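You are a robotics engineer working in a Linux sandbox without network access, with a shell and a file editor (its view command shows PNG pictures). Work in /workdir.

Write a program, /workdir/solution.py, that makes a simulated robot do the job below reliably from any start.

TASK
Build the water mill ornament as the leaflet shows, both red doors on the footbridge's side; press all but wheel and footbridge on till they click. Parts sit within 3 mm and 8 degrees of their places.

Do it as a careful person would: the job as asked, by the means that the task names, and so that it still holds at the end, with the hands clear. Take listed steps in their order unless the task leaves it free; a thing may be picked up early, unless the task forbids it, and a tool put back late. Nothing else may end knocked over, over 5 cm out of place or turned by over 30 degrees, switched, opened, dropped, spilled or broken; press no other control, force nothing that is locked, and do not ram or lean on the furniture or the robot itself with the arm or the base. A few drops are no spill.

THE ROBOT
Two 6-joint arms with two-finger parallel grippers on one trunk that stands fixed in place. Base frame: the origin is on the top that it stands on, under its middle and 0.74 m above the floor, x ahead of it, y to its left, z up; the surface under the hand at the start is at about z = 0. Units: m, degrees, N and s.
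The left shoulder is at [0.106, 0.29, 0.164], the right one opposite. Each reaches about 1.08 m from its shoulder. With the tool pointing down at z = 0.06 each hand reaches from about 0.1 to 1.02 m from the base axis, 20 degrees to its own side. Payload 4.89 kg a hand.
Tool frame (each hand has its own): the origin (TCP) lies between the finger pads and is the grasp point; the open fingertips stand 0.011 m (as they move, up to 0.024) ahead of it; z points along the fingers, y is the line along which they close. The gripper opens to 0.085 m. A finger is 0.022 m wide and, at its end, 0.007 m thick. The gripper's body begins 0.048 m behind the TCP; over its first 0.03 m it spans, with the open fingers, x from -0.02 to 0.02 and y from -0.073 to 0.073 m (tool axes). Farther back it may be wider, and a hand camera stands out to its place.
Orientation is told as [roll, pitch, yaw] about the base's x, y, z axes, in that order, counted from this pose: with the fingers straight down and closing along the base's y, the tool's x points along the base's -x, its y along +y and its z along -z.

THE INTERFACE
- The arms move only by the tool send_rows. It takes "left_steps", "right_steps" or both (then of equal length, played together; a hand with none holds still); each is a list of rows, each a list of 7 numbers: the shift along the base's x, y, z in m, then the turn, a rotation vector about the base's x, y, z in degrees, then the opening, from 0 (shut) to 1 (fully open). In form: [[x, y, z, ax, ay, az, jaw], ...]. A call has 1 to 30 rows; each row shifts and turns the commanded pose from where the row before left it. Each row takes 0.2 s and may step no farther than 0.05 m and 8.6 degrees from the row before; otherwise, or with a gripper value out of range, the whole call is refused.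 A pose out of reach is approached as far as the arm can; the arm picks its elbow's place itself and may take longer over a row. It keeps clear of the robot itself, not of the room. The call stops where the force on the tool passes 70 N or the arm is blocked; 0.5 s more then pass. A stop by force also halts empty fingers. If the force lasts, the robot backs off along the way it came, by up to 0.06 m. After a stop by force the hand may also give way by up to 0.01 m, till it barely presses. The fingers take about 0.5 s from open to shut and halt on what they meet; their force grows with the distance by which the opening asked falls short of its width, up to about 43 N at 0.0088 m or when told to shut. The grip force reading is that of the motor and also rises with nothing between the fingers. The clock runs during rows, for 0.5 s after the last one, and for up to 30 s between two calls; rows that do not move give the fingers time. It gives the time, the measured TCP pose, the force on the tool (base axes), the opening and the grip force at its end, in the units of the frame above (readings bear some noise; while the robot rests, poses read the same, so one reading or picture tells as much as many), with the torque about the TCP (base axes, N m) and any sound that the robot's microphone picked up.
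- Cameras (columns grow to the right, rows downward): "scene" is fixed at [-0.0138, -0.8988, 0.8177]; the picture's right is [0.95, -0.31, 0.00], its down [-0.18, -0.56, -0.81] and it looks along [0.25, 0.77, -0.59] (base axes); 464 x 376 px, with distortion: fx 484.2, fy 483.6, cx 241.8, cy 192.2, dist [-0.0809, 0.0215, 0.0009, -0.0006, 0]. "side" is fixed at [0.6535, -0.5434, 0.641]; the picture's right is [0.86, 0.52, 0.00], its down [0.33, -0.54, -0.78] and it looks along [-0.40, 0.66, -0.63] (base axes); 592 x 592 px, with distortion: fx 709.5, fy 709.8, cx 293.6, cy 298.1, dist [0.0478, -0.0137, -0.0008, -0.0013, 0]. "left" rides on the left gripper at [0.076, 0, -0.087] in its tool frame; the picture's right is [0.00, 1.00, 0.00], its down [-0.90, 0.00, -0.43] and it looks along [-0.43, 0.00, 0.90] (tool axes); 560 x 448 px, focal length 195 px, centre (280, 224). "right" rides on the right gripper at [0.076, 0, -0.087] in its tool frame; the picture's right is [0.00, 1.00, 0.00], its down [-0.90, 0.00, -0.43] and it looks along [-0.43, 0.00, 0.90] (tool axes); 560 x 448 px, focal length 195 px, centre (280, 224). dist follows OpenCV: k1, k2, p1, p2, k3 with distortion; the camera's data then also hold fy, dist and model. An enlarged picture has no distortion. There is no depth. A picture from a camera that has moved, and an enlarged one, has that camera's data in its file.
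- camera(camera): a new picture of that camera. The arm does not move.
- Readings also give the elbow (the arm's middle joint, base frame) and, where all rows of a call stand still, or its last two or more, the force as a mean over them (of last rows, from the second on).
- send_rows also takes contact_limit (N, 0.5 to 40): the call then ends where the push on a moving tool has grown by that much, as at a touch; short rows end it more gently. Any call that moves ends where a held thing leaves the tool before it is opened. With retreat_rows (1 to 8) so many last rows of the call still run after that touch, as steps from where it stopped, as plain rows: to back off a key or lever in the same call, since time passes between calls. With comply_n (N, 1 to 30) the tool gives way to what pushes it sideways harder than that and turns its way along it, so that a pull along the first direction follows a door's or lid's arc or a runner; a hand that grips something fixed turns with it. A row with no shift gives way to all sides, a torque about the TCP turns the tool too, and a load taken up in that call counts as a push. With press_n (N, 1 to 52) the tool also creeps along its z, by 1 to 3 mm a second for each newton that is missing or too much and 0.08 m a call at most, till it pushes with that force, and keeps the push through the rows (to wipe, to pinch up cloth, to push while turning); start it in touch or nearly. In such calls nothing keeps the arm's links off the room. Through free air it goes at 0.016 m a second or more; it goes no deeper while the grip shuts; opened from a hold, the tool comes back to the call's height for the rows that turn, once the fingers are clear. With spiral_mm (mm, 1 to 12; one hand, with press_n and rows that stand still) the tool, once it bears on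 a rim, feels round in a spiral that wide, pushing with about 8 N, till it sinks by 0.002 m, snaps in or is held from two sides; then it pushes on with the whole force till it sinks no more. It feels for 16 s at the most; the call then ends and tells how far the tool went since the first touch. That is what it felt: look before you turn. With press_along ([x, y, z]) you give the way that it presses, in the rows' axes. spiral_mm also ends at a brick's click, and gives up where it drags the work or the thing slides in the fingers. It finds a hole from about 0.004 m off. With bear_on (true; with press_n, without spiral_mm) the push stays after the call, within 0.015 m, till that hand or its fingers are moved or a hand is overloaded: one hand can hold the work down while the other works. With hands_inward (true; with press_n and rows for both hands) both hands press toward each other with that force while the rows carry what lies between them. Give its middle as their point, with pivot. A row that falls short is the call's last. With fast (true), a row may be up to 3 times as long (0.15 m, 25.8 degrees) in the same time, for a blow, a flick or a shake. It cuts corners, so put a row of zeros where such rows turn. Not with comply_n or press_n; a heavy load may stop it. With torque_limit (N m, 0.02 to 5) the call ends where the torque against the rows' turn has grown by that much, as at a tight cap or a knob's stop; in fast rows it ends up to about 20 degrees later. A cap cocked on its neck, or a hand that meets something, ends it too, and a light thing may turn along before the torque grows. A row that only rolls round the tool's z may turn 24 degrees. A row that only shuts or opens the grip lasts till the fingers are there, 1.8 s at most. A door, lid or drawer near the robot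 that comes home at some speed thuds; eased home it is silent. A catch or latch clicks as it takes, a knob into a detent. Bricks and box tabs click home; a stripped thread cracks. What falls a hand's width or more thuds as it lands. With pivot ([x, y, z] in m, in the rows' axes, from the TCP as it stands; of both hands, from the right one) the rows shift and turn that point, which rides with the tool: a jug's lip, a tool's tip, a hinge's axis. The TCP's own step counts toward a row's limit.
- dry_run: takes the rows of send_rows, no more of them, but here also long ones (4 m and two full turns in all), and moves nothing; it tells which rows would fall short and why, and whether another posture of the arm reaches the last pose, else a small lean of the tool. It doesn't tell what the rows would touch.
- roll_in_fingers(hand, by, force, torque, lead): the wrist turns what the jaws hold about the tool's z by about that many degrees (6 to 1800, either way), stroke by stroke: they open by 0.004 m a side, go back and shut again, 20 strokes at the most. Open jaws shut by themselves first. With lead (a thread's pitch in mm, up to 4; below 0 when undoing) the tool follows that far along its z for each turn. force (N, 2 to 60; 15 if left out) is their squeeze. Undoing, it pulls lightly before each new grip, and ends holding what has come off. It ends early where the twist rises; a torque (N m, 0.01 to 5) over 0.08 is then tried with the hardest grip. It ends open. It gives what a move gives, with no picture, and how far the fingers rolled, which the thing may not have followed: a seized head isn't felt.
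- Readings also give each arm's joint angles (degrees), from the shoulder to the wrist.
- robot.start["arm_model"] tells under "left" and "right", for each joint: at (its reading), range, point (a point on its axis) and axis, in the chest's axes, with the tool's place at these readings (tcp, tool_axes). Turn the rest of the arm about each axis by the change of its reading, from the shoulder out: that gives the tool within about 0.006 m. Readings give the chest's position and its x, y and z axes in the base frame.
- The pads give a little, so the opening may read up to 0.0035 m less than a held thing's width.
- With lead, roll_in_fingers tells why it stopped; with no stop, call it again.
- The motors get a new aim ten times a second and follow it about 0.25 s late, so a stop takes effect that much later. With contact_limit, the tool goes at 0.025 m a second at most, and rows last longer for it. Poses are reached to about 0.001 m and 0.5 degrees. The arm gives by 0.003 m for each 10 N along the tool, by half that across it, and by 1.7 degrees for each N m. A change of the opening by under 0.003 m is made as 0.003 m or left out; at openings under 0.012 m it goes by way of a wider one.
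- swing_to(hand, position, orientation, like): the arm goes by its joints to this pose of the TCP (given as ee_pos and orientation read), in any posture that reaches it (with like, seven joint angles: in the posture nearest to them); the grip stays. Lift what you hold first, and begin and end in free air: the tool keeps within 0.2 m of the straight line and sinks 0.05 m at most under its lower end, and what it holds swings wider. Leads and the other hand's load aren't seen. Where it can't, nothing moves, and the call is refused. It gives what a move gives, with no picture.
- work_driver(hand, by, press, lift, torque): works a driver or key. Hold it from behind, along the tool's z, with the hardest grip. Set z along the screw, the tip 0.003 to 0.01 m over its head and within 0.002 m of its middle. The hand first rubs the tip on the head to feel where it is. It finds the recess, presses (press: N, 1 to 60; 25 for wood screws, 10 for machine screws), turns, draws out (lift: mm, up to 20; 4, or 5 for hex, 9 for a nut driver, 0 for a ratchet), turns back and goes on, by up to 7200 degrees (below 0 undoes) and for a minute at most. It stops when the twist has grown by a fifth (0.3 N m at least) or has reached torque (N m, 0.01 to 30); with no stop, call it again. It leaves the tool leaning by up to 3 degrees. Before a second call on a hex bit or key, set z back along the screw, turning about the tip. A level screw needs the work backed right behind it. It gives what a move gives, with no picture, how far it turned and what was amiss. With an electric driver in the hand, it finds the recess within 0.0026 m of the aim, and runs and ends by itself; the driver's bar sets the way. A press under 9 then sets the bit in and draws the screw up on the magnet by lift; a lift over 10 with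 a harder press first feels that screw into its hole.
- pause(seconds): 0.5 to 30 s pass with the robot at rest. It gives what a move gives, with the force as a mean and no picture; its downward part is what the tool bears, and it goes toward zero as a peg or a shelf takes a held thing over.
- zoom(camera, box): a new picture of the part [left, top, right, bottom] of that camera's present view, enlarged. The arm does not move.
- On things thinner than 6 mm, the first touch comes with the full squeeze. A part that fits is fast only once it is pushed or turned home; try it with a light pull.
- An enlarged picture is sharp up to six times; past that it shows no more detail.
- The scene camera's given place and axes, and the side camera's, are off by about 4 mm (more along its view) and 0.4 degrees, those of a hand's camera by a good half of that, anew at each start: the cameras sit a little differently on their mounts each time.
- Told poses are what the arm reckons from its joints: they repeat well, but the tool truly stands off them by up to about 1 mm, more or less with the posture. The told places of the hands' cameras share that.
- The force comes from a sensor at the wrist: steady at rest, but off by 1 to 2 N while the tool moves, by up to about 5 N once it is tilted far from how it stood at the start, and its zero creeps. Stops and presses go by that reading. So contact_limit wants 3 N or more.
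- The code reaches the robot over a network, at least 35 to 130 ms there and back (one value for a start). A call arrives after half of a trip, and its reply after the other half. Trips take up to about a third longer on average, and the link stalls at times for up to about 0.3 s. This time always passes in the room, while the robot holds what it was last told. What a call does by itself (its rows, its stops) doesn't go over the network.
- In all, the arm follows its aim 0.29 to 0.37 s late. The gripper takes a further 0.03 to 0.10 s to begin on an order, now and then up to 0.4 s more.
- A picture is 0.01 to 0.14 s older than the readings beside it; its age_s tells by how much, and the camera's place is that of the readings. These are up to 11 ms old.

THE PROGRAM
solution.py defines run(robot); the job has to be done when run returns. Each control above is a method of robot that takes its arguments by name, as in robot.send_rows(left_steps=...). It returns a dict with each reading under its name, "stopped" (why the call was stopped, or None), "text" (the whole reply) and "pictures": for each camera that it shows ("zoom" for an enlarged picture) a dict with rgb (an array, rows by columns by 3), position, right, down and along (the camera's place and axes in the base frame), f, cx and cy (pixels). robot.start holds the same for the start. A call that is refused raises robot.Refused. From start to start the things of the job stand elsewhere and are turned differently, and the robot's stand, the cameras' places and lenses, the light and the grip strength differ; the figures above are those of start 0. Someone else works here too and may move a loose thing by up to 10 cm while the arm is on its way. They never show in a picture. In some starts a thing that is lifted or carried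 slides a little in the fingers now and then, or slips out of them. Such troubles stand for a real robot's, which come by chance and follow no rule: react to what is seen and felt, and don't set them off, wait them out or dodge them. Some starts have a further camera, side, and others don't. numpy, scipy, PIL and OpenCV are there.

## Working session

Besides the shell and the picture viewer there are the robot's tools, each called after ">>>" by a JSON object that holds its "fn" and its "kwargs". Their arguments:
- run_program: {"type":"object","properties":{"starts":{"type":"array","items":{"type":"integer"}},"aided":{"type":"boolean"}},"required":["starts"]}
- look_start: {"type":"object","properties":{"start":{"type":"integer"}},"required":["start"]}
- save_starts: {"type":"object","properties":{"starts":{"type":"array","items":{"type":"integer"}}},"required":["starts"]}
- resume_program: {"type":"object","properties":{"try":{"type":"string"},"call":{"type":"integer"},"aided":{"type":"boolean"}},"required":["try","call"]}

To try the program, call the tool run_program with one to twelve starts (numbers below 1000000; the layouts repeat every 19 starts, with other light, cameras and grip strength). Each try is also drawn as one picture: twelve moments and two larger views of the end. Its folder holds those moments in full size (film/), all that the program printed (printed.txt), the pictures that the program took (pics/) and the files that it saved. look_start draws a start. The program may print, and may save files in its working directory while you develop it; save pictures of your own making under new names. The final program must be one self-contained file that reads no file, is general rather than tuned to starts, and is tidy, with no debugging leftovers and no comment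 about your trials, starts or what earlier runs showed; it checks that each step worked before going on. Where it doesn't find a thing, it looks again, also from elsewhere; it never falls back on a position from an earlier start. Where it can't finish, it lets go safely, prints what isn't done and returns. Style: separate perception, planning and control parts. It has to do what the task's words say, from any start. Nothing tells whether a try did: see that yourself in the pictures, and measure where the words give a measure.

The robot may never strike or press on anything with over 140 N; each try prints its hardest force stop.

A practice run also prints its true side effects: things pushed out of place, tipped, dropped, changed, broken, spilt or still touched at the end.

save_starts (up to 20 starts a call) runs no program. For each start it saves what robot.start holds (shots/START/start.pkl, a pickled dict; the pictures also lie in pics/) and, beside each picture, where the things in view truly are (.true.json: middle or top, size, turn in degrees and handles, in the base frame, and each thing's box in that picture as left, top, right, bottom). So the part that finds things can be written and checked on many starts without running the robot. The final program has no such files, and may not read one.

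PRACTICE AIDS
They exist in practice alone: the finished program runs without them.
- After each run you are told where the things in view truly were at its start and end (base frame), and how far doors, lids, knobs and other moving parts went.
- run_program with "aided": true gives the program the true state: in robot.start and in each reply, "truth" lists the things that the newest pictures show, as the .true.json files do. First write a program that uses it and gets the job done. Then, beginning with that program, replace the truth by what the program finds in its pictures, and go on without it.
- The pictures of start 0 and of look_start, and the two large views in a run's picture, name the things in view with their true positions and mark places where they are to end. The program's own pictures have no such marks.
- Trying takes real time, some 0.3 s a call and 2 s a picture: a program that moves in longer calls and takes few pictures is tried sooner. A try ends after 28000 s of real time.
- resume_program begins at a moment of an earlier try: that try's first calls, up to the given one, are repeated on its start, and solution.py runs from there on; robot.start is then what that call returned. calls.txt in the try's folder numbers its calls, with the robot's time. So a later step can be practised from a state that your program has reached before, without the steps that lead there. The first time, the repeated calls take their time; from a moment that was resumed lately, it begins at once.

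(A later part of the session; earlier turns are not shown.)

```bash
cd /workdir && ls && cat dev/mk.sh && wc -l src/* && cat dev/log.py
```

```text
dev
old
pics
runs
shots
solution.py
src
start0
view
#!/bin/bash
cd /workdir; python3 - "$@" <<'P'
import glob,sys
parts=[open(f).read().rstrip('\n') for f in sorted(glob.glob('src/[0-9]*.py'))+sys.argv[1:]]
open('solution.py','w').write(parts[0]+'\n\n'+'\n\n\n'.join(parts[1:])+'\n')
P
python3 -c "import solution"
    20 src/00_head.py
   212 src/10_geometry.py
   223 src/20_model.py
    34 src/25_gripper.py
   274 src/30_fit.py
    71 src/35_anyhow.py
   411 src/40_scene.py
    75 src/50_kin.py
   445 src/55_plan.py
   166 src/70_control.py
   138 src/75_eyes.py
   187 src/80_hands.py
   130 src/85_job.py
  2386 total
import pickle, time, traceback
np.set_printoptions(suppress=True,linewidth=200,precision=2)
_LOG=open('log.txt','w'); _RIG=[None]; _N=[0]; _CALLS=[0]
_TN={'base':'ornament rock base','stone storey':'stone mill storey','timbered storey':'timbered mill storey','roof':'mill roof','wheel':'mill wheel','air stone':'air stone','green plant':'green plastic plant','red plant':'red plastic plant','wheel rest':'wooden wheel rest'}
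def _log(*a):
    print('%d/%.0f'%(_CALLS[0],_RIG[0].readings['t']) if _RIG[0] else '',*a,file=_LOG,flush=True)
def _ps(P): return 'None' if P is None else '[%s|%s]'%(' '.join('%.1f'%x for x in P.p*1000),' '.join('%.1f'%x for x in Rotation.from_matrix(P.R).as_euler('xyz',degrees=True)))
def _d(A,B):
    if A is None or B is None: return 'None'
    return 'd[%s|%s]'%(' '.join('%.1f'%x for x in (B.p-A.p)*1000),' '.join('%.1f'%x for x in Rotation.from_matrix(B.R@A.R.T).as_rotvec(degrees=True)))
def _truth(part,P):
    t=[x for x in _RIG[0].readings.get('truth',[]) if x['name']==_TN.get(part.name,part.name)]
    if not t: return ''
    if P is None: return 'T%s'%t[0]['centre']
    return 'T-err%s tilt%s yaw%s'%(np.round((P(part.shape.middle)-t[0]['centre'])*1000,1),t[0]['tilt'],t[0]['yaw'])
def _shape_name(s):
    for p in [BASE,WHEEL_REST]+STEPS:
        if p.shape is s: return p.name
    for k in range(87):
        if k in _OPEN and gripper_shape(k) is s: return k
_OPEN=set()
def _pack(x):
    if isinstance(x,View): return ('View',dict(jpg=cv2.imencode('.jpg',x.rgb[:,:,::-1],[cv2.IMWRITE_JPEG_QUALITY,97,cv2.IMWRITE_JPEG_SAMPLING_FACTOR,cv2.IMWRITE_JPEG_SAMPLING_FACTOR_444])[1],f=x.f,cx=x.centre[0]+.5,cy=x.centre[1]+.5,tool=_pack(x.tool),mount=_pack(x.tool.inverse()@x.camera),tint=x.tint,screens=[(_shape_name(s),_pack(P)) for s,P in x.screens]))
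    if isinstance(x,Pose): return ('Pose',(x.p,x.R))
    if isinstance(x,Grip): return ('Grip',(x.cost,_pack(x.start),_pack(x.tool),x.width,x.gap))
    if isinstance(x,Part): return ('Part',x.name)
    if isinstance(x,Scene): return ('Scene',dict(board=_pack(x.board),leaflet=_pack(x.leaflet),clutter=[s.corners for s,_ in x.clutter],poses={p.name:_pack(P) for p,P in x.poses.items()},built=[p.name for p in x.built],clicked=[p.name for p in x.clicked]))
    if isinstance(x,(list,tuple)): return ('list',[_pack(y) for y in x])
    return ('raw',x)
def _record(name,tell):
    f=globals()[name]
    def g(*a):
        _N[0]+=1; n=_N[0]; args=_pack(a); t0=time.process_time(); before=[copy.copy(x.poses) for x in a if isinstance(x,Scene)]; r=None
        try:
            r=f(*a); _log('#%d'%n,name,tell(r,*a,*before),'%.1fs'%(time.process_time()-t0)); return r
        finally: pickle.dump(dict(name=name,args=args,result=_pack(r),truth=_RIG[0].readings.get('truth')),open('r%03d_%s.pkl'%(n,name),'wb'))
    globals()[name]=g
def _tell_revise(r,sc,v,parts,before):
    return ' '.join('%s:%s%s %s'%(p.name,'moved ' if p in before else '',_ps(sc.poses.get(p)),_truth(p,sc.poses.get(p))) for p in parts if (p not in sc.poses or p not in before or (before[p] is not sc.poses[p] and p not in sc.built)))
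def _q(part,P,views): return '' if P is None else 'sh%.2f ag%.2f'%(refine_pose(part.shape,P,views,freedom(.05,.05),(0.15,))[1],agreement(part.shape,P,views))
_record('revise',_tell_revise)
_record('mount_from_base',lambda r,sc,vs,m,b:'%s %s %s'%(_d(m,r[0]),_ps(r[1]),r[2]))
_record('identify',lambda r,p,vs,sc,b:'%s n%d %s sure=%s %s %s %s'%(p.name,len(vs),_ps(r[0]),r[1],_d(b[p],r[0]),_q(p,r[0],vs),_truth(p,r[0])))
_record('pinpoint',lambda r,p,P,v:'%s %s %s %s'%(p.name,_d(P,r),_q(p,r,[v]),_truth(p,r)))
_record('place_in_hand',lambda r,p,g,H,v:'%s %s %s %s'%(p.name,_d(v.tool@H,v.tool@r),_q(p,v.tool@r,[v]),_truth(p,v.tool@r)))
def _wrap(cls,name,before=None,after=None):
    f=getattr(cls,name)
    def g(self,*a,**k):
        if before: before(self,*a,**k)
        t0=time.process_time(); r=f(self,*a,**k); self._dt=time.process_time()-t0
        if after: after(self,r,*a,**k)
        return r
    setattr(cls,name,g)
def _called(self,r,control,**k):
    _RIG[0]=self; _CALLS[0]+=1
    for h in HANDS: _OPEN.add(round(self.readings[h+'_opening']/MM))
    extra=[l for l in r['text'].split('\n') if l.startswith(('heard','the right tool','the left tool')) or 'short' in l or (l.startswith('stopped') and 'as much as was asked' not in l)]
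    if extra: _log('   !',extra)
_wrap(Rig,'call',after=_called)
_F=lambda a:np.array(a.rig.readings[a.hand+'_contact_force'])
_wrap(Arm,'feel_to',after=lambda s,r,goal,**k:(r or np.linalg.norm(s.pose.p-goal.p)>0.0007 or k) and _log('   feel',r,'off',(s.pose.p-goal.p)*1000,'F',_F(s),k.get('step','')))
_wrap(Arm,'trim',after=lambda s,r,goal:_log('   trim',_d(goal,s.pose)))
_wrap(Arm,'press',before=lambda s,*a,**k:(setattr(s,'_p0',s.pose),setattr(s,'_c0',_CALLS[0])),after=lambda s,r,f,e,**k:s._c0!=_CALLS[0] and _log('   press',f,k or '','n%d'%(_CALLS[0]-s._c0-1),_d(s._p0,s.pose),'F',_F(s)))
_wrap(Arm,'set_opening',after=lambda s,r,o:o==0 and _log('   shut',s.rig.readings[s.hand+'_opening'],s.rig.readings[s.hand+'_finger_force'],'F',_F(s)))
_lean=lambda T:angle_between(T.R[:,2],-EZ)
_wrap(Hands,'carry_out',before=lambda s,m:_log('SHOVE',m.part.name,m.hand,_ps(m.tool),m.shift*1000) if isinstance(m,Shove) else _log('MOVE',m.part.name,m.hand,'cost %.1f lean %.0f/%.0f w%.0f gap%.1f'%(m.cost,_lean(m.grip.start@m.grip.tool),_lean(m.goal@m.grip.tool),m.grip.width,m.grip.gap),'tip',m.grip.tool.backed(-fingertip(m.grip.width*MM)).p*1000,'to',_ps(m.goal)))
_wrap(Hands,'press_home',before=lambda s,p,c:_log('PRESS',p.name,c,s.mover.rig.clicks,'misfit',np.multiply(s.scene.misfit(p),(1000,1))))
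_wrap(Hands,'reseat',before=lambda s,p:_log('RESEAT',p.name))
_wrap(Scene,'is_seated',after=lambda s,r,p:s.misfit(p)[0]<0.02 and _log('   seated',r,_d(s.seat(p),s.poses[p])))
for _n in ('next_move','base_move','way_down'): _wrap(Planner,_n,after=lambda s,r,*a:s._dt>3 and _log('   plan %.1fs'%s._dt))
_wrap(Planner,'lift_off',after=lambda s,r,t,l:np.linalg.norm((r.p-t.p)[:2])>1e-4 and _log('   sidestep',(r.p-t.p)*1000))
def _sb(self,*a):
    Exception.__init__(self,*a); _log('SETBACK',*a,'@',' < '.join(f.name for f in traceback.extract_stack()[-2:-7:-1]))
Setback.__init__=_sb
_run=run
def run(robot):
    try: _run(robot)
    finally: _log('END cpu %.0f'%time.process_time())
import threading, os, sys
def _watchdog():
    _log('WATCHDOG',' < '.join(f.name for f in traceback.extract_stack(sys._current_frames()[threading.main_thread().ident])[::-1][:10]))
    import ctypes; ctypes.pythonapi.PyThreadState_SetAsyncExc(ctypes.c_ulong(threading.main_thread().ident),ctypes.py_object(RuntimeError))
_logged_run=run
def run(robot):
    t=threading.Timer(4200,_watchdog); t.daemon=True; t.start()
    try: _logged_run(robot)
    finally: t.cancel()
```

```bash
cd /workdir && cp -r src old/src_044 && cat src/00_head.py src/10_geometry.py src/20_model.py
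```

```text
"""Builds the water mill ornament: model, perception, planning, control, and the job itself."""

import collections
import copy
import dataclasses
import functools
import itertools

import cv2
import numpy as np
from scipy import ndimage
from scipy.linalg import block_diag
from scipy.spatial import ConvexHull
from scipy.spatial.distance import cdist
from scipy.spatial.transform import Rotation


class Setback(Exception):
    """A step did not go as planned."""

# ---------------------------------------------------------------------------
# Geometry
# ---------------------------------------------------------------------------

MM = 0.001
EX, EY, EZ = np.eye(3)
SWATCHES = 1200

Edges = collections.namedtuple("Edges", "points tangents normal_a normal_b soft weights")
Swatches = collections.namedtuple("Swatches", "points normals paints area")


def first(items):
    return items[0]


def unit(v):
    return np.asarray(v, float) / max(np.linalg.norm(v), 1e-12)


def turn(axis, degrees):
    return Rotation.from_rotvec(unit(axis) * np.radians(degrees)).as_matrix()


def angle_between(a, b):
    return float(np.degrees(np.arccos(np.clip(unit(a) @ unit(b), -1.0, 1.0))))


def heading(v):
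    return float(np.degrees(np.arctan2(v[1], v[0])))


def swing(a, b):
    """The smallest rotation that takes direction a to direction b."""
    axis = np.cross(a, b)
    return turn(axis if axis.any() else np.cross(a, np.roll(a, 1)), angle_between(a, b))


class Pose:
    """A rigid placement: x -> R x + p."""

    def __init__(self, p=(0.0, 0.0, 0.0), R=None):
        self.p = np.array(p, float)
        self.R = np.eye(3) if R is None else np.array(R, float)

    def __matmul__(self, other):
        return Pose(self.R @ other.p + self.p, self.R @ other.R)

    def __call__(self, points):
        return np.asarray(points, float) @ self.R.T + self.p

    def inverse(self):
        return Pose(-self.R.T @ self.p, self.R.T)

    def shifted(self, by):
        return Pose(self.p + by, self.R)

    def backed(self, distance):
        """The same pose, drawn back along its own z."""
        return self.shifted(-distance * self.R[:, 2])

    def turned(self, R, about):
        return Pose(R @ (self.p - about) + about, R @ self.R)

    def gap(self, other):
        """Distance and angle (degrees) to another pose."""
        angle = Rotation.from_matrix(self.R.T @ other.R).magnitude()
        return float(np.linalg.norm(self.p - other.p)), float(np.degrees(angle))


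class Solid:
    """A convex body. `paint` names its colour; edges that bend by less than `smooth` degrees show only in outline."""

    def __init__(self, corners_mm, paint=None, smooth=0, drawn=True):
        self.corners = np.array(corners_mm, float) * MM
        self.paint, self.drawn = paint, drawn
        hull = ConvexHull(self.corners)
        self.triangles, self.normals = self.corners[hull.simplices], hull.equations[:, :3]
        face = (np.abs(hull.equations[:, None] - hull.equations[None]).max(2) < 1e-6).argmax(1)
        self.planes = hull.equations[np.unique(face)]
        self.edges = []
        for a, neighbours in enumerate(hull.neighbors):
            for b in neighbours:
                if a < b and face[a] != face[b]:
                    ends = self.corners[np.intersect1d(hull.simplices[a], hull.simplices[b])]
                    soft = angle_between(self.normals[a], self.normals[b]) < smooth
                    self.edges.append((*ends, self.normals[a], self.normals[b], soft))


def box(x, y, z, paint=None, **options):
    return Solid(list(itertools.product(x, y, z)), paint, **options)


def ring(radius, z, centre=(0.0, 0.0), sides=24):
    a = np.arange(sides) * 2 * np.pi / sides
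    radius = radius * 2 / (1 + np.cos(np.pi / sides))
    return np.c_[centre[0] + radius * np.cos(a), centre[1] + radius * np.sin(a), np.full(sides, z)]


def lathe(profile, paint=None, centre=(0.0, 0.0), sides=24, axes=(0, 1, 2), drawn=True):
    """A turned body from (radius, height) pairs; `axes` lays it along another axis."""
    corners = np.vstack([ring(r, z, centre, sides) for r, z in profile])
    return Solid(corners[:, list(axes)], paint, smooth=23, drawn=drawn)


def outline(corners_mm, normal=None):
    """A closed line on a surface; without a normal it runs round the z axis."""
    corners = np.array(corners_mm, float) * MM
    lines = []
    for a, b in zip(corners, np.roll(corners, -1, 0)):
        facing = unit((a + b) * [1, 1, 0] if normal is None else normal)
        lines.append((a, b, facing, facing, False))
    return lines


def points_along(a, b, spacing):
    count = max(1, round(np.linalg.norm(b - a) / spacing))
    return a + (b - a) * (np.arange(count)[:, None] + 0.5) / count


def chain(places, spacing=0.03):
    return np.vstack([points_along(a, b, spacing) for a, b in zip(places, places[1:])] + [places])


class Shape:
    """Solids and painted lines, with sample points on their edges and faces."""

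    def __init__(self, solids, lines=(), spacing=2.0):
        self.solids, self.lines, self.spacing = list(solids), list(lines), spacing * MM
        self.corners = np.vstack([s.corners for s in self.solids])
        self.low, self.high = self.corners.min(0), self.corners.max(0)
        self.middle, self.radius = (self.low + self.high) / 2, np.linalg.norm(self.high - self.low) / 2
        self.planes = np.vstack([s.planes for s in self.solids])
        self.paints = sorted({s.paint for s in self.solids if s.paint})
        self.firsts = np.cumsum([0] + [len(s.planes) for s in self.solids[:-1]])

    def edges(self):
        """Samples along everything that can show as an edge in a picture."""
        rows = []
        for a, b, na, nb, soft in [e for s in self.solids if s.drawn for e in s.edges] + self.lines:
            points = points_along(a, b, self.spacing)
            weight = min(1.0, 2 * np.linalg.norm(b - a) / len(points) / self.spacing)
            rows += [(point, unit(b - a), na, nb, soft, weight) for point in points]
        return Edges(*map(np.array, zip(*rows)))

    def swatches(self):
        """Samples spread evenly over the faces, each standing for the same area."""
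        triangles = np.vstack([s.triangles for s in self.solids])
        normals = np.vstack([s.normals for s in self.solids])
        paints = np.array([s.paint for s in self.solids for _ in s.normals])
        sides = triangles[:, 1:] - triangles[:, :1]
        areas = np.cumsum(np.linalg.norm(np.cross(sides[:, 0], sides[:, 1]), axis=1) / 2)
        steps = np.arange(SWATCHES) + 0.5
        index = np.searchsorted(areas, steps / SWATCHES * areas[-1])
        shares = steps[:, None] * [0.7548777, 0.5698403] % 1
        shares = np.where(shares.sum(1, keepdims=True) > 1, 1 - shares, shares)
        points = triangles[index, 0] + (shares[..., None] * sides[index]).sum(1)
        return Swatches(points, normals[index], paints[index], areas[-1] / SWATCHES)

    def skin(self):
        """Samples that stand for the body when its distance to another is measured."""
        samples = [points_along(a, b, 1.5 * self.spacing) for s in self.solids for a, b, *_ in s.edges]
        samples = np.vstack(samples + [self.corners])
        return samples[np.unique(np.rint(samples / (0.6 * self.spacing)), axis=0, return_index=True)[1]]

    def distances(self, points):
        """How far each point (in the shape's frame) is from it, at least; negative inside."""
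        return np.maximum.reduceat(points @ self.planes[:, :3].T + self.planes[:, 3], self.firsts, axis=1).min(1)

    def distance(self, points, limit):
        """The least distance of any of the points, if it is under the limit."""
        near = ((points > self.low - limit) & (points < self.high + limit)).all(1)
        return float(self.distances(points[near]).min(initial=limit))

    def hides(self, points, eye):
        """Which points are hidden from the eye by this shape (all in its own frame)."""
        hidden, sight = np.zeros(len(points), bool), eye - points
        centre = eye - self.middle
        near = centre @ centre - (sight @ centre) ** 2 / (sight ** 2).sum(1) < self.radius ** 2
        height = points[near] @ self.planes[:, :3].T + self.planes[:, 3] + 0.1 * MM
        rate = sight[near] @ self.planes[:, :3].T
        crossing = -height / np.where(np.abs(rate) < 1e-12, 1e-12, rate)
        enters = np.maximum.reduceat(np.where(rate < 0, crossing, 0.0), self.firsts, axis=1)
        leaves = np.minimum.reduceat(np.where(rate >= 0, crossing, 1.0), self.firsts, axis=1)
        hidden[near] = (np.maximum(enters, 0.0) < np.minimum(leaves, 1.0)).any(1)
        return hidden

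    def edges_seen_from(self, eye):
        """Indices of the edge samples that an eye (in the shape's frame) can see."""
        sight = eye - self.edges.points
        sight /= np.linalg.norm(sight, axis=1)[:, None]
        a, b = (sight * self.edges.normal_a).sum(1), (sight * self.edges.normal_b).sum(1)
        shown = np.flatnonzero(np.where(self.edges.soft, a * b < 0, np.maximum(a, b) > 0.12))
        return shown[~self.hides(self.edges.points[shown], eye)]


def separation(shape, pose, bodies, limit):
    """How far a shape stays from (shape, pose) bodies, up to the limit."""
    least = limit
    for other, other_pose in bodies:
        into = other_pose.inverse() @ pose
        if np.linalg.norm(into(shape.middle) - other.middle) < shape.radius + other.radius + limit:
            least = min(least, other.distance(into(shape.skin), limit), shape.distance(into.inverse()(other.skin), limit))
    return least


def clearance(shape, pose, bodies, limit):
    """The same, with the table top among the bodies."""
    return min(pose(shape.corners)[:, 2].min(), separation(shape, pose, bodies, limit))
# ---------------------------------------------------------------------------
# Model of the kit (millimetres; every part stands on z = 0 as it is built in)
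# ---------------------------------------------------------------------------

ROCK_TOP = 18.0
ROCK_OUTLINE = [(-131.0, 17.9), (-124.4, 39.0), (-97.8, 55.2), (-58.8, 62.0), (-19.4, 64.7), (16.0, 66.0),
                (55.5, 63.7), (92.5, 54.2), (116.8, 37.4), (127.3, 17.8), (128.5, -1.8), (124.9, -21.1),
                (116.1, -41.3), (94.3, -59.2), (55.8, -68.5), (17.5, -69.1), (-22.4, -68.3), (-58.7, -66.8),
                (-99.6, -60.2), (-123.8, -42.6), (-128.5, -21.5)]
STREAM_BANKS = [((24.6, 57.8), (48.5, 52.4)), ((17.0, 23.4), (41.8, 22.1)), ((21.8, -14.1), (46.6, -14.9)),
                ((19.2, -40.0), (44.2, -38.9)), ((24.5, -63.1), (48.5, -57.6))]
RIPPLE = [(35.4, 52.6), (30.5, 22.7), (35.4, -14.4), (32.9, -57.9)]
MILL, BEARINGS, NOZZLE, CHIMNEY = (-32.0, 18.0), (30.0, 18.0), (72.0, 22.0), (-16.0, 0.0)
GREEN_PEG, RED_PEG, BRIDGE_PEGS = (-102.0, 2.0), (102.0, -16.0), ((9.0, -42.0), (57.0, -42.0))
LEAVES = [[(-2, 21), (-14.5, 40), (-16, 50), (-14.5, 56.5), (-7, 49), (1, 21)],
          [(-2, 21), (-10.3, 56), (-7, 70), (-3, 63), (1, 21)],
          [(-2, 21), (-4.2, 64), (1, 78), (4.8, 67), (2, 21)],
          [(0, 21), (4, 61), (9.5, 66), (11, 60), (9.5, 47), (2, 21)],
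          [(1, 21), (4.5, 42), (10.5, 49), (16.7, 52), (17, 44), (13, 33)]]


def spigot(centre, bottom, top, paint):
    steps = ((21.45, bottom), (21.45, top - 1.5), (19.95, top))
    return Solid([(centre[0] + a * h, centre[1] + b * h, z) for a in (-1, 1) for b in (-1, 1) for h, z in steps], paint)


def hollow():
    """The opening underneath that takes a spigot."""
    return outline([(-21.8, -21.8, 0), (21.8, -21.8, 0), (21.8, 21.8, 0), (-21.8, 21.8, 0)], -EZ)


def peg(centre, radius, bottom, top):
    return lathe([(radius, bottom), (radius, top - 1), (radius - 1, top)], None, centre, sides=16)


def fork(centre, inner, bottom, notch, top, paint):
    """Two notched posts that take the wheel's axle."""
    solids = []
    for side in (-1, 1):
        ys = (centre[1] + side * inner, centre[1] + side * (inner + 5))
        solids.append(box((centre[0] - 9, centre[0] + 9), ys, (bottom, notch), paint))
        prong = ((3.6, notch), (9, notch), (9, top), (5.8, top), (3.6, top - 4))
        solids += [Solid([(centre[0] + s * x, y, z) for y in ys for x, z in prong], paint) for s in (-1, 1)]
    return solids


def socket_lines(radius, groove):
    """The groove round a push-on foot and the hole under it, which counts threefold as it tells the ends apart."""
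    return outline(ring(radius, groove - 0.5)) + outline(ring(radius, groove)) + 3 * outline(ring(3.3, 0), -EZ)


def base_shape():
    flat = lambda points, z=ROCK_TOP: np.c_[points, np.full(len(points), z)]
    left, right = np.array(STREAM_BANKS).transpose(1, 0, 2)
    solids = [Solid(np.vstack([flat(np.multiply(ROCK_OUTLINE, 1.012), 0), flat(ROCK_OUTLINE)]), "rock", smooth=180)]
    for a, b in zip(STREAM_BANKS, STREAM_BANKS[1:]):
        solids.append(Solid(np.vstack([flat(a + b, ROCK_TOP - 1), flat(a + b, ROCK_TOP + 0.12)]), "water", drawn=False))
    solids += [spigot(MILL, ROCK_TOP, 24, "grey"), peg(NOZZLE, 3, ROCK_TOP, 26)]
    solids += [peg(p, 3, ROCK_TOP, 27) for p in (GREEN_PEG, RED_PEG)] + [peg(p, 2.5, ROCK_TOP, 27) for p in BRIDGE_PEGS]
    solids += fork(BEARINGS, 12.5, ROCK_TOP, 48.8, 58, "rock") + [box((69, 75), (55, 75), (6, 12), drawn=False)]
    ripple = np.vstack([flat(RIPPLE) + 1.2 * EX, flat(RIPPLE)[::-1] - 1.2 * EX])
    lines = [flat(np.vstack([left, right[::-1]])), ripple]
    return Shape(solids, [piece for line in lines for piece in outline(line, EZ)])


def storey_shape(height, paint):
    door = box((-7, 7), (-25.12, -24), (0, 24), "door", drawn=False)
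    walls = box((-25, 25), (-25, 25), (0, height), paint)
    return Shape([walls, spigot((0, 0), height, height + 5, paint), door], hollow())


def roof_shape():
    gables = [(x, y, z) for x in (-26, 26) for y, z in ((-31, 8), (31, 8), (0, 34))]
    return Shape([box((-26, 26), (-27, 27), (0, 8), "red"), Solid(gables, "red"),
                  box((-24, -8), (-8, 8), (26, 35), "grey"), peg(CHIMNEY, 3, 35, 42)], hollow())


def wheel_shape():
    """Its origin is the middle of the axle, which lies along y."""
    across = (0, 2, 1)
    solids = [lathe([(28, 7 * s), (28, 9 * s)], "brown", sides=32, axes=across) for s in (-1, 1)]
    solids += [lathe([(26.5, -7), (26.5, 7)], "brown", axes=across, drawn=False),
               lathe([(5.5, -11.7), (5.5, 11.7)], "brown", sides=16, axes=across, drawn=False),
               lathe([(2.4, -21), (3, -20.4), (3, 20.4), (2.4, 21)], "brown", sides=16, axes=across)]
    return Shape(solids, [line for s in (-1, 1) for line in outline(ring(20, 9 * s, sides=32)[:, across], s * EY)])


def bridge_shape():
    solids = [box((-31.9, 31.9), (-12.9, 12.9), (0, 4.5), "ochre")]
    for ys in ((-12.9, -10.6), (10.6, 12.9)):
        solids.append(box((-31.9, 31.9), ys, (15.1, 18.4), "ochre"))
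        solids += [box((x - 1.8, x + 1.8), ys, (4.5, 15.1), "ochre") for x in range(-30, 31, 15)]
    return Shape(solids, [line for x in (-24, 24) for line in outline(ring(3.5, 4.5, (x, 0), 16), EZ)])


def air_stone_shape():
    return Shape([lathe([(6.5, 0), (7, 0.5), (7, 21), (6, 22)], "blue")], socket_lines(7, 9), spacing=1.2)


def pot_shape():
    solids = [lathe([(6.2, 0), (6.8, 0.6), (6.8, 18)], "orange"), lathe([(6.8, 18), (7.5, 19), (7.5, 21.9)], "orange"),
              lathe([(4.9, 21.8), (4.9, 22.02)])]
    return Shape(solids, socket_lines(6.8, 9), spacing=1.2)


def plant_shape(paint):
    leaves = [Solid([(x, y, z) for x, z in leaf for y in (-1.2, 1.2)], paint, drawn=False) for leaf in LEAVES]
    foot = lathe([(9, 0), (9.5, 0.5), (9.5, 17), (3, 21)], paint)
    return Shape([foot] + leaves, socket_lines(9.5, 11), spacing=1.2)


def turns(axis, count):
    return tuple(turn(axis, 360 * k / count) for k in range(count))


# A box in a part whose two faces across `axis` take the pads; `cost` tells against it.
Pinch = collections.namedtuple("Pinch", "axis x y z cost", defaults=[0.0])
# Where the fingertips bear when they press a part home, their headings, the most force (N) that it stands,
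# and how far apart they are as they press and as they leave.
Push = collections.namedtuple("Push", "point headings force opening release", defaults=[52, 0, 0])


@dataclasses.dataclass(eq=False)
class Part:
    name: str
    shape: Shape
    seat: tuple = (0, 0, 0)
    lead: float = 0.0             # how far it slides onto its peg
    pinches: tuple = ()
    push: Push = None             # None for the parts that do not click
    axle: np.ndarray = None       # the axis about which the gripped piece is round
    same: tuple = turns(EZ, 1)    # turns that make no difference once it is built in
    alike: tuple = turns(EZ, 1)   # turns that do, but look much the same
    leafy: bool = False
    twist: float = 0.0            # its turn on the seat

    @property
    def slim(self):
        """Too small and plain for a picture to tell how it sits between the fingers."""
        return self.axle is EZ

    @property
    def heart(self):
        """About where its weight lies."""
        return 9 * MM * EZ if self.leafy else self.shape.middle

    @property
    def spins(self):
        """Turns about the axle, where they change nothing."""
        return turns(EZ, 1) if self.axle is None or self.leafy else turns(self.axle, 12)

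    def rests(self):
        """The attitudes in which it can lie on a flat top, the upright one first."""
        corners, downs = self.shape.corners - self.shape.swatches.points.mean(0), []
        for *down, offset in sorted(ConvexHull(corners).equations, key=lambda face: (face[2] > -0.999, -face[3])):
            nudged = np.array([swing(EZ, down) @ spin @ turn(EX, 12) @ EZ for spin in turns(EZ, 12)])
            steady = (corners @ nudged.T).max(0).min() > -offset - 0.1 * MM
            twins = [a @ b @ c @ down for a in self.same for b in self.alike for c in self.spins]
            if steady and not any(angle_between(twin, known) < 25 for twin in twins for known in downs):
                downs.append(down)
        return [swing(down, -EZ) for down in downs]

    def attitudes(self):
        """The rests, and those that only look like them."""
        found = []
        for rest, same, alike in itertools.product(self.rests, self.same, self.alike):
            if all(angle_between(spin @ (rest @ same @ alike)[2], known[2]) > 25 for known in found for spin in self.spins):
                found.append(rest @ same @ alike)
        return found


def storey(name, height, paint, level, lead):
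    pinches = tuple(Pinch(axis, (-25, 25), (-25, 25), (0, height)) for axis in (0, 1))
    return Part(name, storey_shape(height, paint), (*MILL, level), lead, pinches,
                Push((0, 0, height + 5), range(0, 360, 90)), alike=turns(EZ, 4))


def stub(name, shape, seat, lead, radius):
    pinches = (Pinch(0, (-radius, radius), (0, 0), (1, 22)), Pinch(2, (-5, 5), (-5, 5), (0, 22), 2.0))
    return Part(name, shape, seat, lead, pinches, Push((0, 0, 22), range(0, 360, 30), 35),
                axle=EZ, same=turns(EZ, 12), alike=turns(EX, 2))


def plant(name, paint, place):
    pinches = (Pinch(0, (-9.5, 9.5), (0, 0), (1, 17)), Pinch(1, (0, 0), (-9.5, 9.5), (1, 17)))
    return Part(name, plant_shape(paint), (*place, ROCK_TOP), 9, pinches, Push((0, 0, 20), (0, 180), 52, 9, 26),
                axle=EZ, same=turns(EZ, 2), leafy=True, twist=8.5)


BASE = Part("base", base_shape(), pinches=tuple(Pinch(0, (21, 39), y, (24, 58)) for y in ((0.5, 5.5), (30.5, 35.5))))
WHEEL_REST = Part("wheel rest", Shape([box((-30, 30), (-28, 28), (0, 5), "wood")] + fork((0, 0), 13, 5, 35, 44, None)))
WHEEL_ON_REST = Pose((0, 0, 38 * MM))
WHEEL = Part("wheel", wheel_shape(), (*BEARINGS, 51.8), 9,
             (Pinch(1, (-14, 14), (-9, 9), (11, 27)), Pinch(0, (-28, 28), (-9, 9), (0, 0), 3.0)),
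             axle=EY, same=turns(EZ, 2))

# In the leaflet's order. Seated, the storeys have the base's own axes, so both doors face the footbridge.
STEPS = [
    stub("air stone", air_stone_shape(), (*NOZZLE, ROCK_TOP), 8, 7.0),
    WHEEL,
    storey("stone storey", 40, "grey", ROCK_TOP, 6),
    storey("timbered storey", 34, "cream", 58, 5),
    Part("roof", roof_shape(), (*MILL, 92), 5,
         (Pinch(0, (-26, 26), (-14, 14), (0, 22)), Pinch(1, (-26, 26), (-31, 31), (8, 8), 3.0)),
         Push((5, 0, 34), (90, 270, 0, 180)), alike=turns(EZ, 2)),
    stub("chimney pot", pot_shape(), (*np.add(MILL, CHIMNEY), 127), 7, 7.3),
    Part("footbridge", bridge_shape(), (*np.mean(BRIDGE_PEGS, 0), ROCK_TOP), 9,
         (Pinch(1, (-32, 32), (-13, 13), (0, 18.6)), Pinch(0, (-32, 32), (-13, 13), (0, 18.4), 1.5)), same=turns(EZ, 2)),
    plant("green plant", "green", GREEN_PEG),
    plant("red plant", "crimson", RED_PEG),
]

MILL_PARTS = [part for part in STEPS if part.seat[:2] == MILL]

BOARD = Shape([box((-300, 300), (-145, 145), (0, 9), "board")], spacing=4.0)
BOARD_TOP = BOARD.high[2]
LEAFLET = Shape([Solid([(x, y, z) for x in (-212, 212) for y, z in ((0, 0), (0, 4), (120, 267), (195, 0))])], spacing=6.0)
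# The corner of the room, from the board's middle: the wall behind the leaflet, its window sill and the wall on the left.
WALLS = Shape([box((375, 500), (-900, 800), (0, 1000)), box((315, 400), (-900, 250), (400, 445)),
               box((-900, 500), (640, 800), (0, 1000))], spacing=30.0)
TRUNK = Shape([box((-200, 62), (-60, 60), (0, 700))], spacing=8.0)
```

```bash
cd /workdir && cat src/70_control.py src/75_eyes.py
```

```text
# ---------------------------------------------------------------------------
# Control: the arms
# ---------------------------------------------------------------------------

FULL_OPENING = 85.3
STILL = np.zeros(6)

# The part in the hand; `held` is its pose in the tool's frame.
Load = collections.namedtuple("Load", "part grip held")


class Rig:
    """The robot, its latest readings, and how often it has heard a joint snap home or pop open."""

    def __init__(self, robot):
        self.robot, self.readings, self.snaps, self.pops = robot, dict(robot.start), 0, 0

    @property
    def clicks(self):
        """How many joints hold."""
        return self.snaps - self.pops

    def call(self, control, **arguments):
        try:
            reply = getattr(self.robot, control)(**arguments)
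        except self.robot.Refused as refusal:
            raise Setback(f"{control} was refused: {refusal}") from refusal
        self.readings.update(reply)
        sounds = " ".join(line for line in reply["text"].splitlines() if line.startswith("heard"))
        self.snaps, self.pops = self.snaps + sounds.count("snap"), self.pops + sounds.count("pop")
        return reply


class Arm:
    """One arm with its gripper and its camera."""

    def __init__(self, rig, hand):
        self.rig, self.hand, self.jaw = rig, hand, 1.0
        self.lens = rig.robot.start["pictures"][hand]
        self.mount = Pose(self.pose.inverse()(self.lens["position"]), CAMERA_AXES)
        self.tint, self.calibrated = None, False

    @property
    def pose(self):
        turned = Rotation.from_euler("xyz", self.rig.readings[f"{self.hand}_orientation"], degrees=True)
        return Pose(self.rig.readings[f"{self.hand}_ee_pos"], turned.as_matrix() @ DOWN)

    @property
    def opening_mm(self):
        return round(self.rig.readings[f"{self.hand}_opening"] / MM)

    def play(self, steps, **options):
        """Plays steps (shift and turn). Returns why they were cut short, if they were."""
        rows = [[float(x) for x in (*step, self.jaw)] for step in steps]
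        for start in range(0, len(rows), 30):
            stopped = self.rig.call("send_rows", **{f"{self.hand}_steps": rows[start:start + 30]}, **options)["stopped"]
            if stopped:
                return stopped
        return None

    def follow(self, goals, step, turn_step, **options):
        path = path_through(self.hand, [self.pose, *goals], step, turn_step)
        if path is None:
            raise Setback("a pose is out of reach")
        steps = [np.r_[b.p - a.p, Rotation.from_matrix(b.R @ a.R.T).as_rotvec(degrees=True)] for a, b in zip(path, path[1:])]
        return self.play(steps + [STILL], **options)

    def move(self, *goals, step=0.04):
        """Goes through free air."""
        stopped = self.follow(goals, step, 7.5)
        distance, angle = self.pose.gap(goals[-1])
        if stopped or distance > 5 * MM or angle > 3:
            raise Setback(f"the {self.hand} hand did not get there: {stopped or 'it fell short'}")

    def feel_to(self, goal, step=0.004, limit=4.0):
        """Goes slowly until it is there or has been stopped twice in one place. Returns whether it was stopped."""
        for _ in range(8):
            before = self.pose
            stopped = self.follow([goal], step, 2.0, contact_limit=limit)
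            if self.pose.gap(before)[0] < 0.8 * MM or (not stopped and self.pose.gap(goal)[0] < 1.5 * MM):
                break
            step = min(step, 0.002)
        return bool(stopped)

    def trim(self, goal):
        """Takes out what the arm stands off a pose sideways."""
        for _ in range(3):
            if np.linalg.norm((goal.p - self.pose.p)[:2]) > 0.3 * MM:
                self.move(goal)

    def set_opening(self, opening_mm):
        self.jaw = min(opening_mm / FULL_OPENING, 1.0)
        self.play([STILL] * 3)

    def press(self, forces, enough, **options):
        """Bears straight down on what the hand touches, with one force after another until it is enough."""
        bear = functools.partial(self.play, [STILL] * 4, press_along=[0, 0, -1])
        if not enough():
            for force in forces:
                bear(press_n=force, **(options or {"comply_n": 1}))
                if enough():
                    break
            bear(press_n=2, comply_n=1)

    def whole_picture(self):
        return self.rig.call("camera", camera=self.hand)["pictures"][self.hand]

    def picture_of(self, points, margin, tiles=1):
        """A picture enlarged to just take in the points, put together from tiles by tiles pieces."""
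        size, local = np.array(self.lens["rgb"].shape[1::-1], float), (self.pose @ self.mount).inverse()(points)
        scale = self.lens["f"] / np.maximum(local[:, 2:], 0.02)
        low = np.clip(((local[:, :2] - margin) * scale).min(0) + size / 2, 0, size)
        high = np.clip(((local[:, :2] + margin) * scale).max(0) + size / 2, 0, size)
        span = size * np.clip(((high - low) / size).max(), 1 / 6, 1)
        corner = np.clip((low + high - span) / 2, 0, size - span)
        boxes = [[(np.tile(corner, 2) + np.tile(span / tiles, 2) * (i, j, i + 1, j + 1)).tolist() for i in range(tiles)]
                 for j in range(tiles)]
        pieces = [[self.rig.call("zoom", camera=self.hand, box=box)["pictures"]["zoom"] for box in row] for row in boxes]
        return {**pieces[0][0], "rgb": np.vstack([np.hstack([piece["rgb"] for piece in row]) for row in pieces])}


class Mover:
    """Takes the working hand from place to place, with its load, while the other waits."""

    def __init__(self, robot, planner):
        self.rig, self.planner, self.load = Rig(robot), planner, None
        self.arms = {hand: Arm(self.rig, hand) for hand in HANDS}

    @property
    def arm(self):
        return self.arms[self.planner.hand]

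    def park(self, hand):
        """Takes a hand back from the window sill by feel, and then up."""
        arm = self.arms[hand]
        if arm.pose.p[2] < PARKED[hand].p[2] - 0.01:
            for _ in range(3):
                if not arm.feel_to(Pose((PARKED[hand].p[0], *arm.pose.p[1:]), arm.pose.R), limit=8):
                    break
                arm.feel_to(arm.pose.shifted((0.003, 0, 0.015)), limit=8)
        arm.move(Pose((*arm.pose.p[:2], max(arm.pose.p[2], LOOKOUT)), arm.pose.R), PARKED[hand])

    def change_hands(self, hand):
        self.travel(PARKED[self.planner.hand])
        self.planner.hand = hand

    def travel(self, goal):
        """Goes up, across, and by feel down to the goal."""
        try:
            path = self.planner.crossing(self.arm.pose, goal, self.arm.opening_mm, self.load)
            self.arm.move(path[0], *path, step=0.02 if self.load else 0.04)
        except Setback:
            self.note_mishap(goal)
            raise
        if path[-1].p[2] > goal.p[2] + MM:
            self.reach(goal)

    def reach(self, goal):
        """Goes by feel to a pose that should be free."""
        self.arm.feel_to(goal, limit=8)
        if self.arm.pose.gap(goal)[0] > 3 * MM:
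            self.note_mishap(goal)
            raise Setback("something is in the way")

    def note_mishap(self, tool):
        self.planner.mishaps.append((self.planner.hand, tool))
# ---------------------------------------------------------------------------
# Control: looking
# ---------------------------------------------------------------------------


class Eyes:
    """Brings the working hand's camera where it can see, and keeps the scene up to date."""

    def __init__(self, mover):
        self.mover, self.planner, self.scene = mover, mover.planner, mover.planner.scene
        self.lookouts = itertools.cycle([(0.34, 0.0), (0.3, 0.1), (0.3, -0.1), (0.42, 0.0)])
        self.failures = collections.Counter()

    def view_of(self, picture):
        arm, load = self.mover.arm, self.mover.load
        screens = [(gripper_shape(arm.opening_mm), arm.pose)] + ([(load.part.shape, arm.pose @ load.held)] if load else [])
        return View(picture, arm.pose, arm.mount, arm.tint, screens)

    def look_at(self, part, pose, margin=0.015):
        picture = self.mover.arm.picture_of(pose(part.shape.corners), margin)
        return self.view_of(picture).among(self.scene.parts(part))

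    def first_look(self):
        """Finds what stays put: the board, the leaflet and the clutter beside them."""
        for hand in HANDS[::-1]:
            self.mover.park(hand)
        self.mover.arm.move(Pose((*next(self.lookouts), LOOKOUT), DOWN))
        view = self.take_tint()
        board = find_board(view)
        leaflet = find_leaflet(view, board)
        if leaflet is None:
            raise Setback("the leaflet is not in sight")
        self.scene.board, self.scene.leaflet, self.scene.clutter = board, leaflet, find_clutter(view, board)

    def take_tint(self):
        view = self.view_of(self.mover.arm.whole_picture())
        view.tint = self.mover.arm.tint = find_tint(view)
        return view

    def overview(self, aside=0.0):
        centre = self.scene.board.p + aside * EY
        self.mover.travel(Pose(centre + (0.01, 0, LOOKOUT), DOWN))
        if self.mover.arm.tint is None:
            self.take_tint()
        area = centre + list(itertools.product((-0.26, 0.2), (-0.34, 0.34), [0]))
        return self.view_of(self.mover.arm.picture_of(area, 0.0, tiles=2))

    def survey(self):
        """Checks on every part, and looks for the missing ones from further places."""
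        load, views = self.mover.load, []
        sought = [part for part in [BASE, WHEEL_REST] + STEPS if not (load and part is load.part)]
        missing = lambda: [part for part in sought if part not in self.scene.poses]
        for aside in (0.0, 0.17, -0.17):
            views.append(self.overview(aside))
            revise(self.scene, views[-1], sought[:1])
            if BASE in self.scene.poses and not self.mover.arm.calibrated and not load:
                self.calibrate()
                views[-1].camera = views[-1].tool @ self.mover.arm.mount
            if not aside:
                refit_fixtures(self.scene, views[-1])
            revise(self.scene, views[-1], sought[1:])
            if not missing():
                return
        for bearing in (0, 180, 90, 270):
            if missing() and self.scene.built and self.go_to_see(BASE, bearing):  # what is built may hide them
                views.append(self.view_of(self.mover.arm.picture_of(self.scene.poses[BASE](BASE.shape.corners), 0.04)))
                revise(self.scene, views[-1], missing())
        seek(self.scene, views, [part for part in missing() if self.scene.misses.pop(part, None)])

    def go_to_see(self, part, bearing):
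        """Brings the camera to see a part from about that bearing, if there is room to."""
        tool = self.planner.viewpoint(self.mover.arm.mount, self.mover.arm.pose, part, bearing)
        if tool:
            self.mover.travel(tool)
        return tool is not None

    def calibrate(self):
        """Finds the camera's true place on the hand from views of the base all round."""
        arm, pose, views = self.mover.arm, self.scene.poses[BASE], []
        for tool in self.planner.round_views(arm.mount, pose.p):
            self.mover.travel(tool)
            views.append(self.view_of(arm.picture_of(pose(BASE.shape.corners), 0.01)))
        if len(views) < 3:
            raise Setback("no room to look at the base from all round")
        arm.mount, pose, arm.calibrated = mount_from_base(self.scene, views, arm.mount)
        self.scene.place(BASE, pose, exact=True)

    def use(self, hand):
        """Makes that hand the working one."""
        if hand != self.planner.hand:
            self.mover.change_hands(hand)
            if not self.mover.arm.calibrated:
                self.survey()

    def inspect(self, part):
        """Finds exactly how a part lies, from two close views or as many as it takes."""
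        known, views, pose, sure = self.scene.poses[part], [], None, False
        axis = known.R[:, 0] if abs(known.R[2, 0]) < 0.7 else known.R[:, 2]
        for bearing in np.add((40, 220, 130, 310), heading(axis) + 65 * self.failures[part]):
            if self.go_to_see(part, bearing):
                views.append(self.look_at(part, known, 0.015 if known.R[2, 2] > 0.99 or part.slim else 0.025))
                if len(views) > 1:
                    pose, sure = identify(part, views, self.scene)
                    if sure or pose is None:
                        break
        if pose and (sure or self.failures[part] > 1):
            self.scene.misses[part].clear()
            return self.scene.place(part, pose, exact=True)
        self.failures[part] += 1
        if pose is None:
            self.scene.misses[part].append(known(part.shape.middle))
            self.scene.forget(part)
        raise Setback(f"the {part.name} is not as it seemed")

    def pinpoint(self, part, pose):
        """The part's pose as the hand sees it from where it is now."""
        found = pinpoint(part, pose, self.look_at(part, pose))
        if found is None:
            self.mover.note_mishap(self.mover.arm.pose)
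            self.scene.forget(part)
            raise Setback(f"the {part.name} is no longer where it was")
        return found

    def check_surroundings(self):
        """Makes sure that nothing in sight has left its place, perhaps for one in the hand's way."""
        view = self.view_of(self.mover.arm.whole_picture())
        for part, pose in self.scene.poses.items():
            if part not in self.scene.built and has_gone(part, pose, view):
                self.scene.forget(part)
                raise Setback(f"the {part.name} has been moved")

    def check_load(self):
        """Notes how the part sits in the hand, where a picture can tell."""
        arm, load = self.mover.arm, self.mover.load
        if not load.part.slim:
            view = self.look_at(load.part, arm.pose @ load.held)
            view.screens = view.screens[:1]
            self.mover.load = load._replace(held=place_in_hand(*load, view))
```

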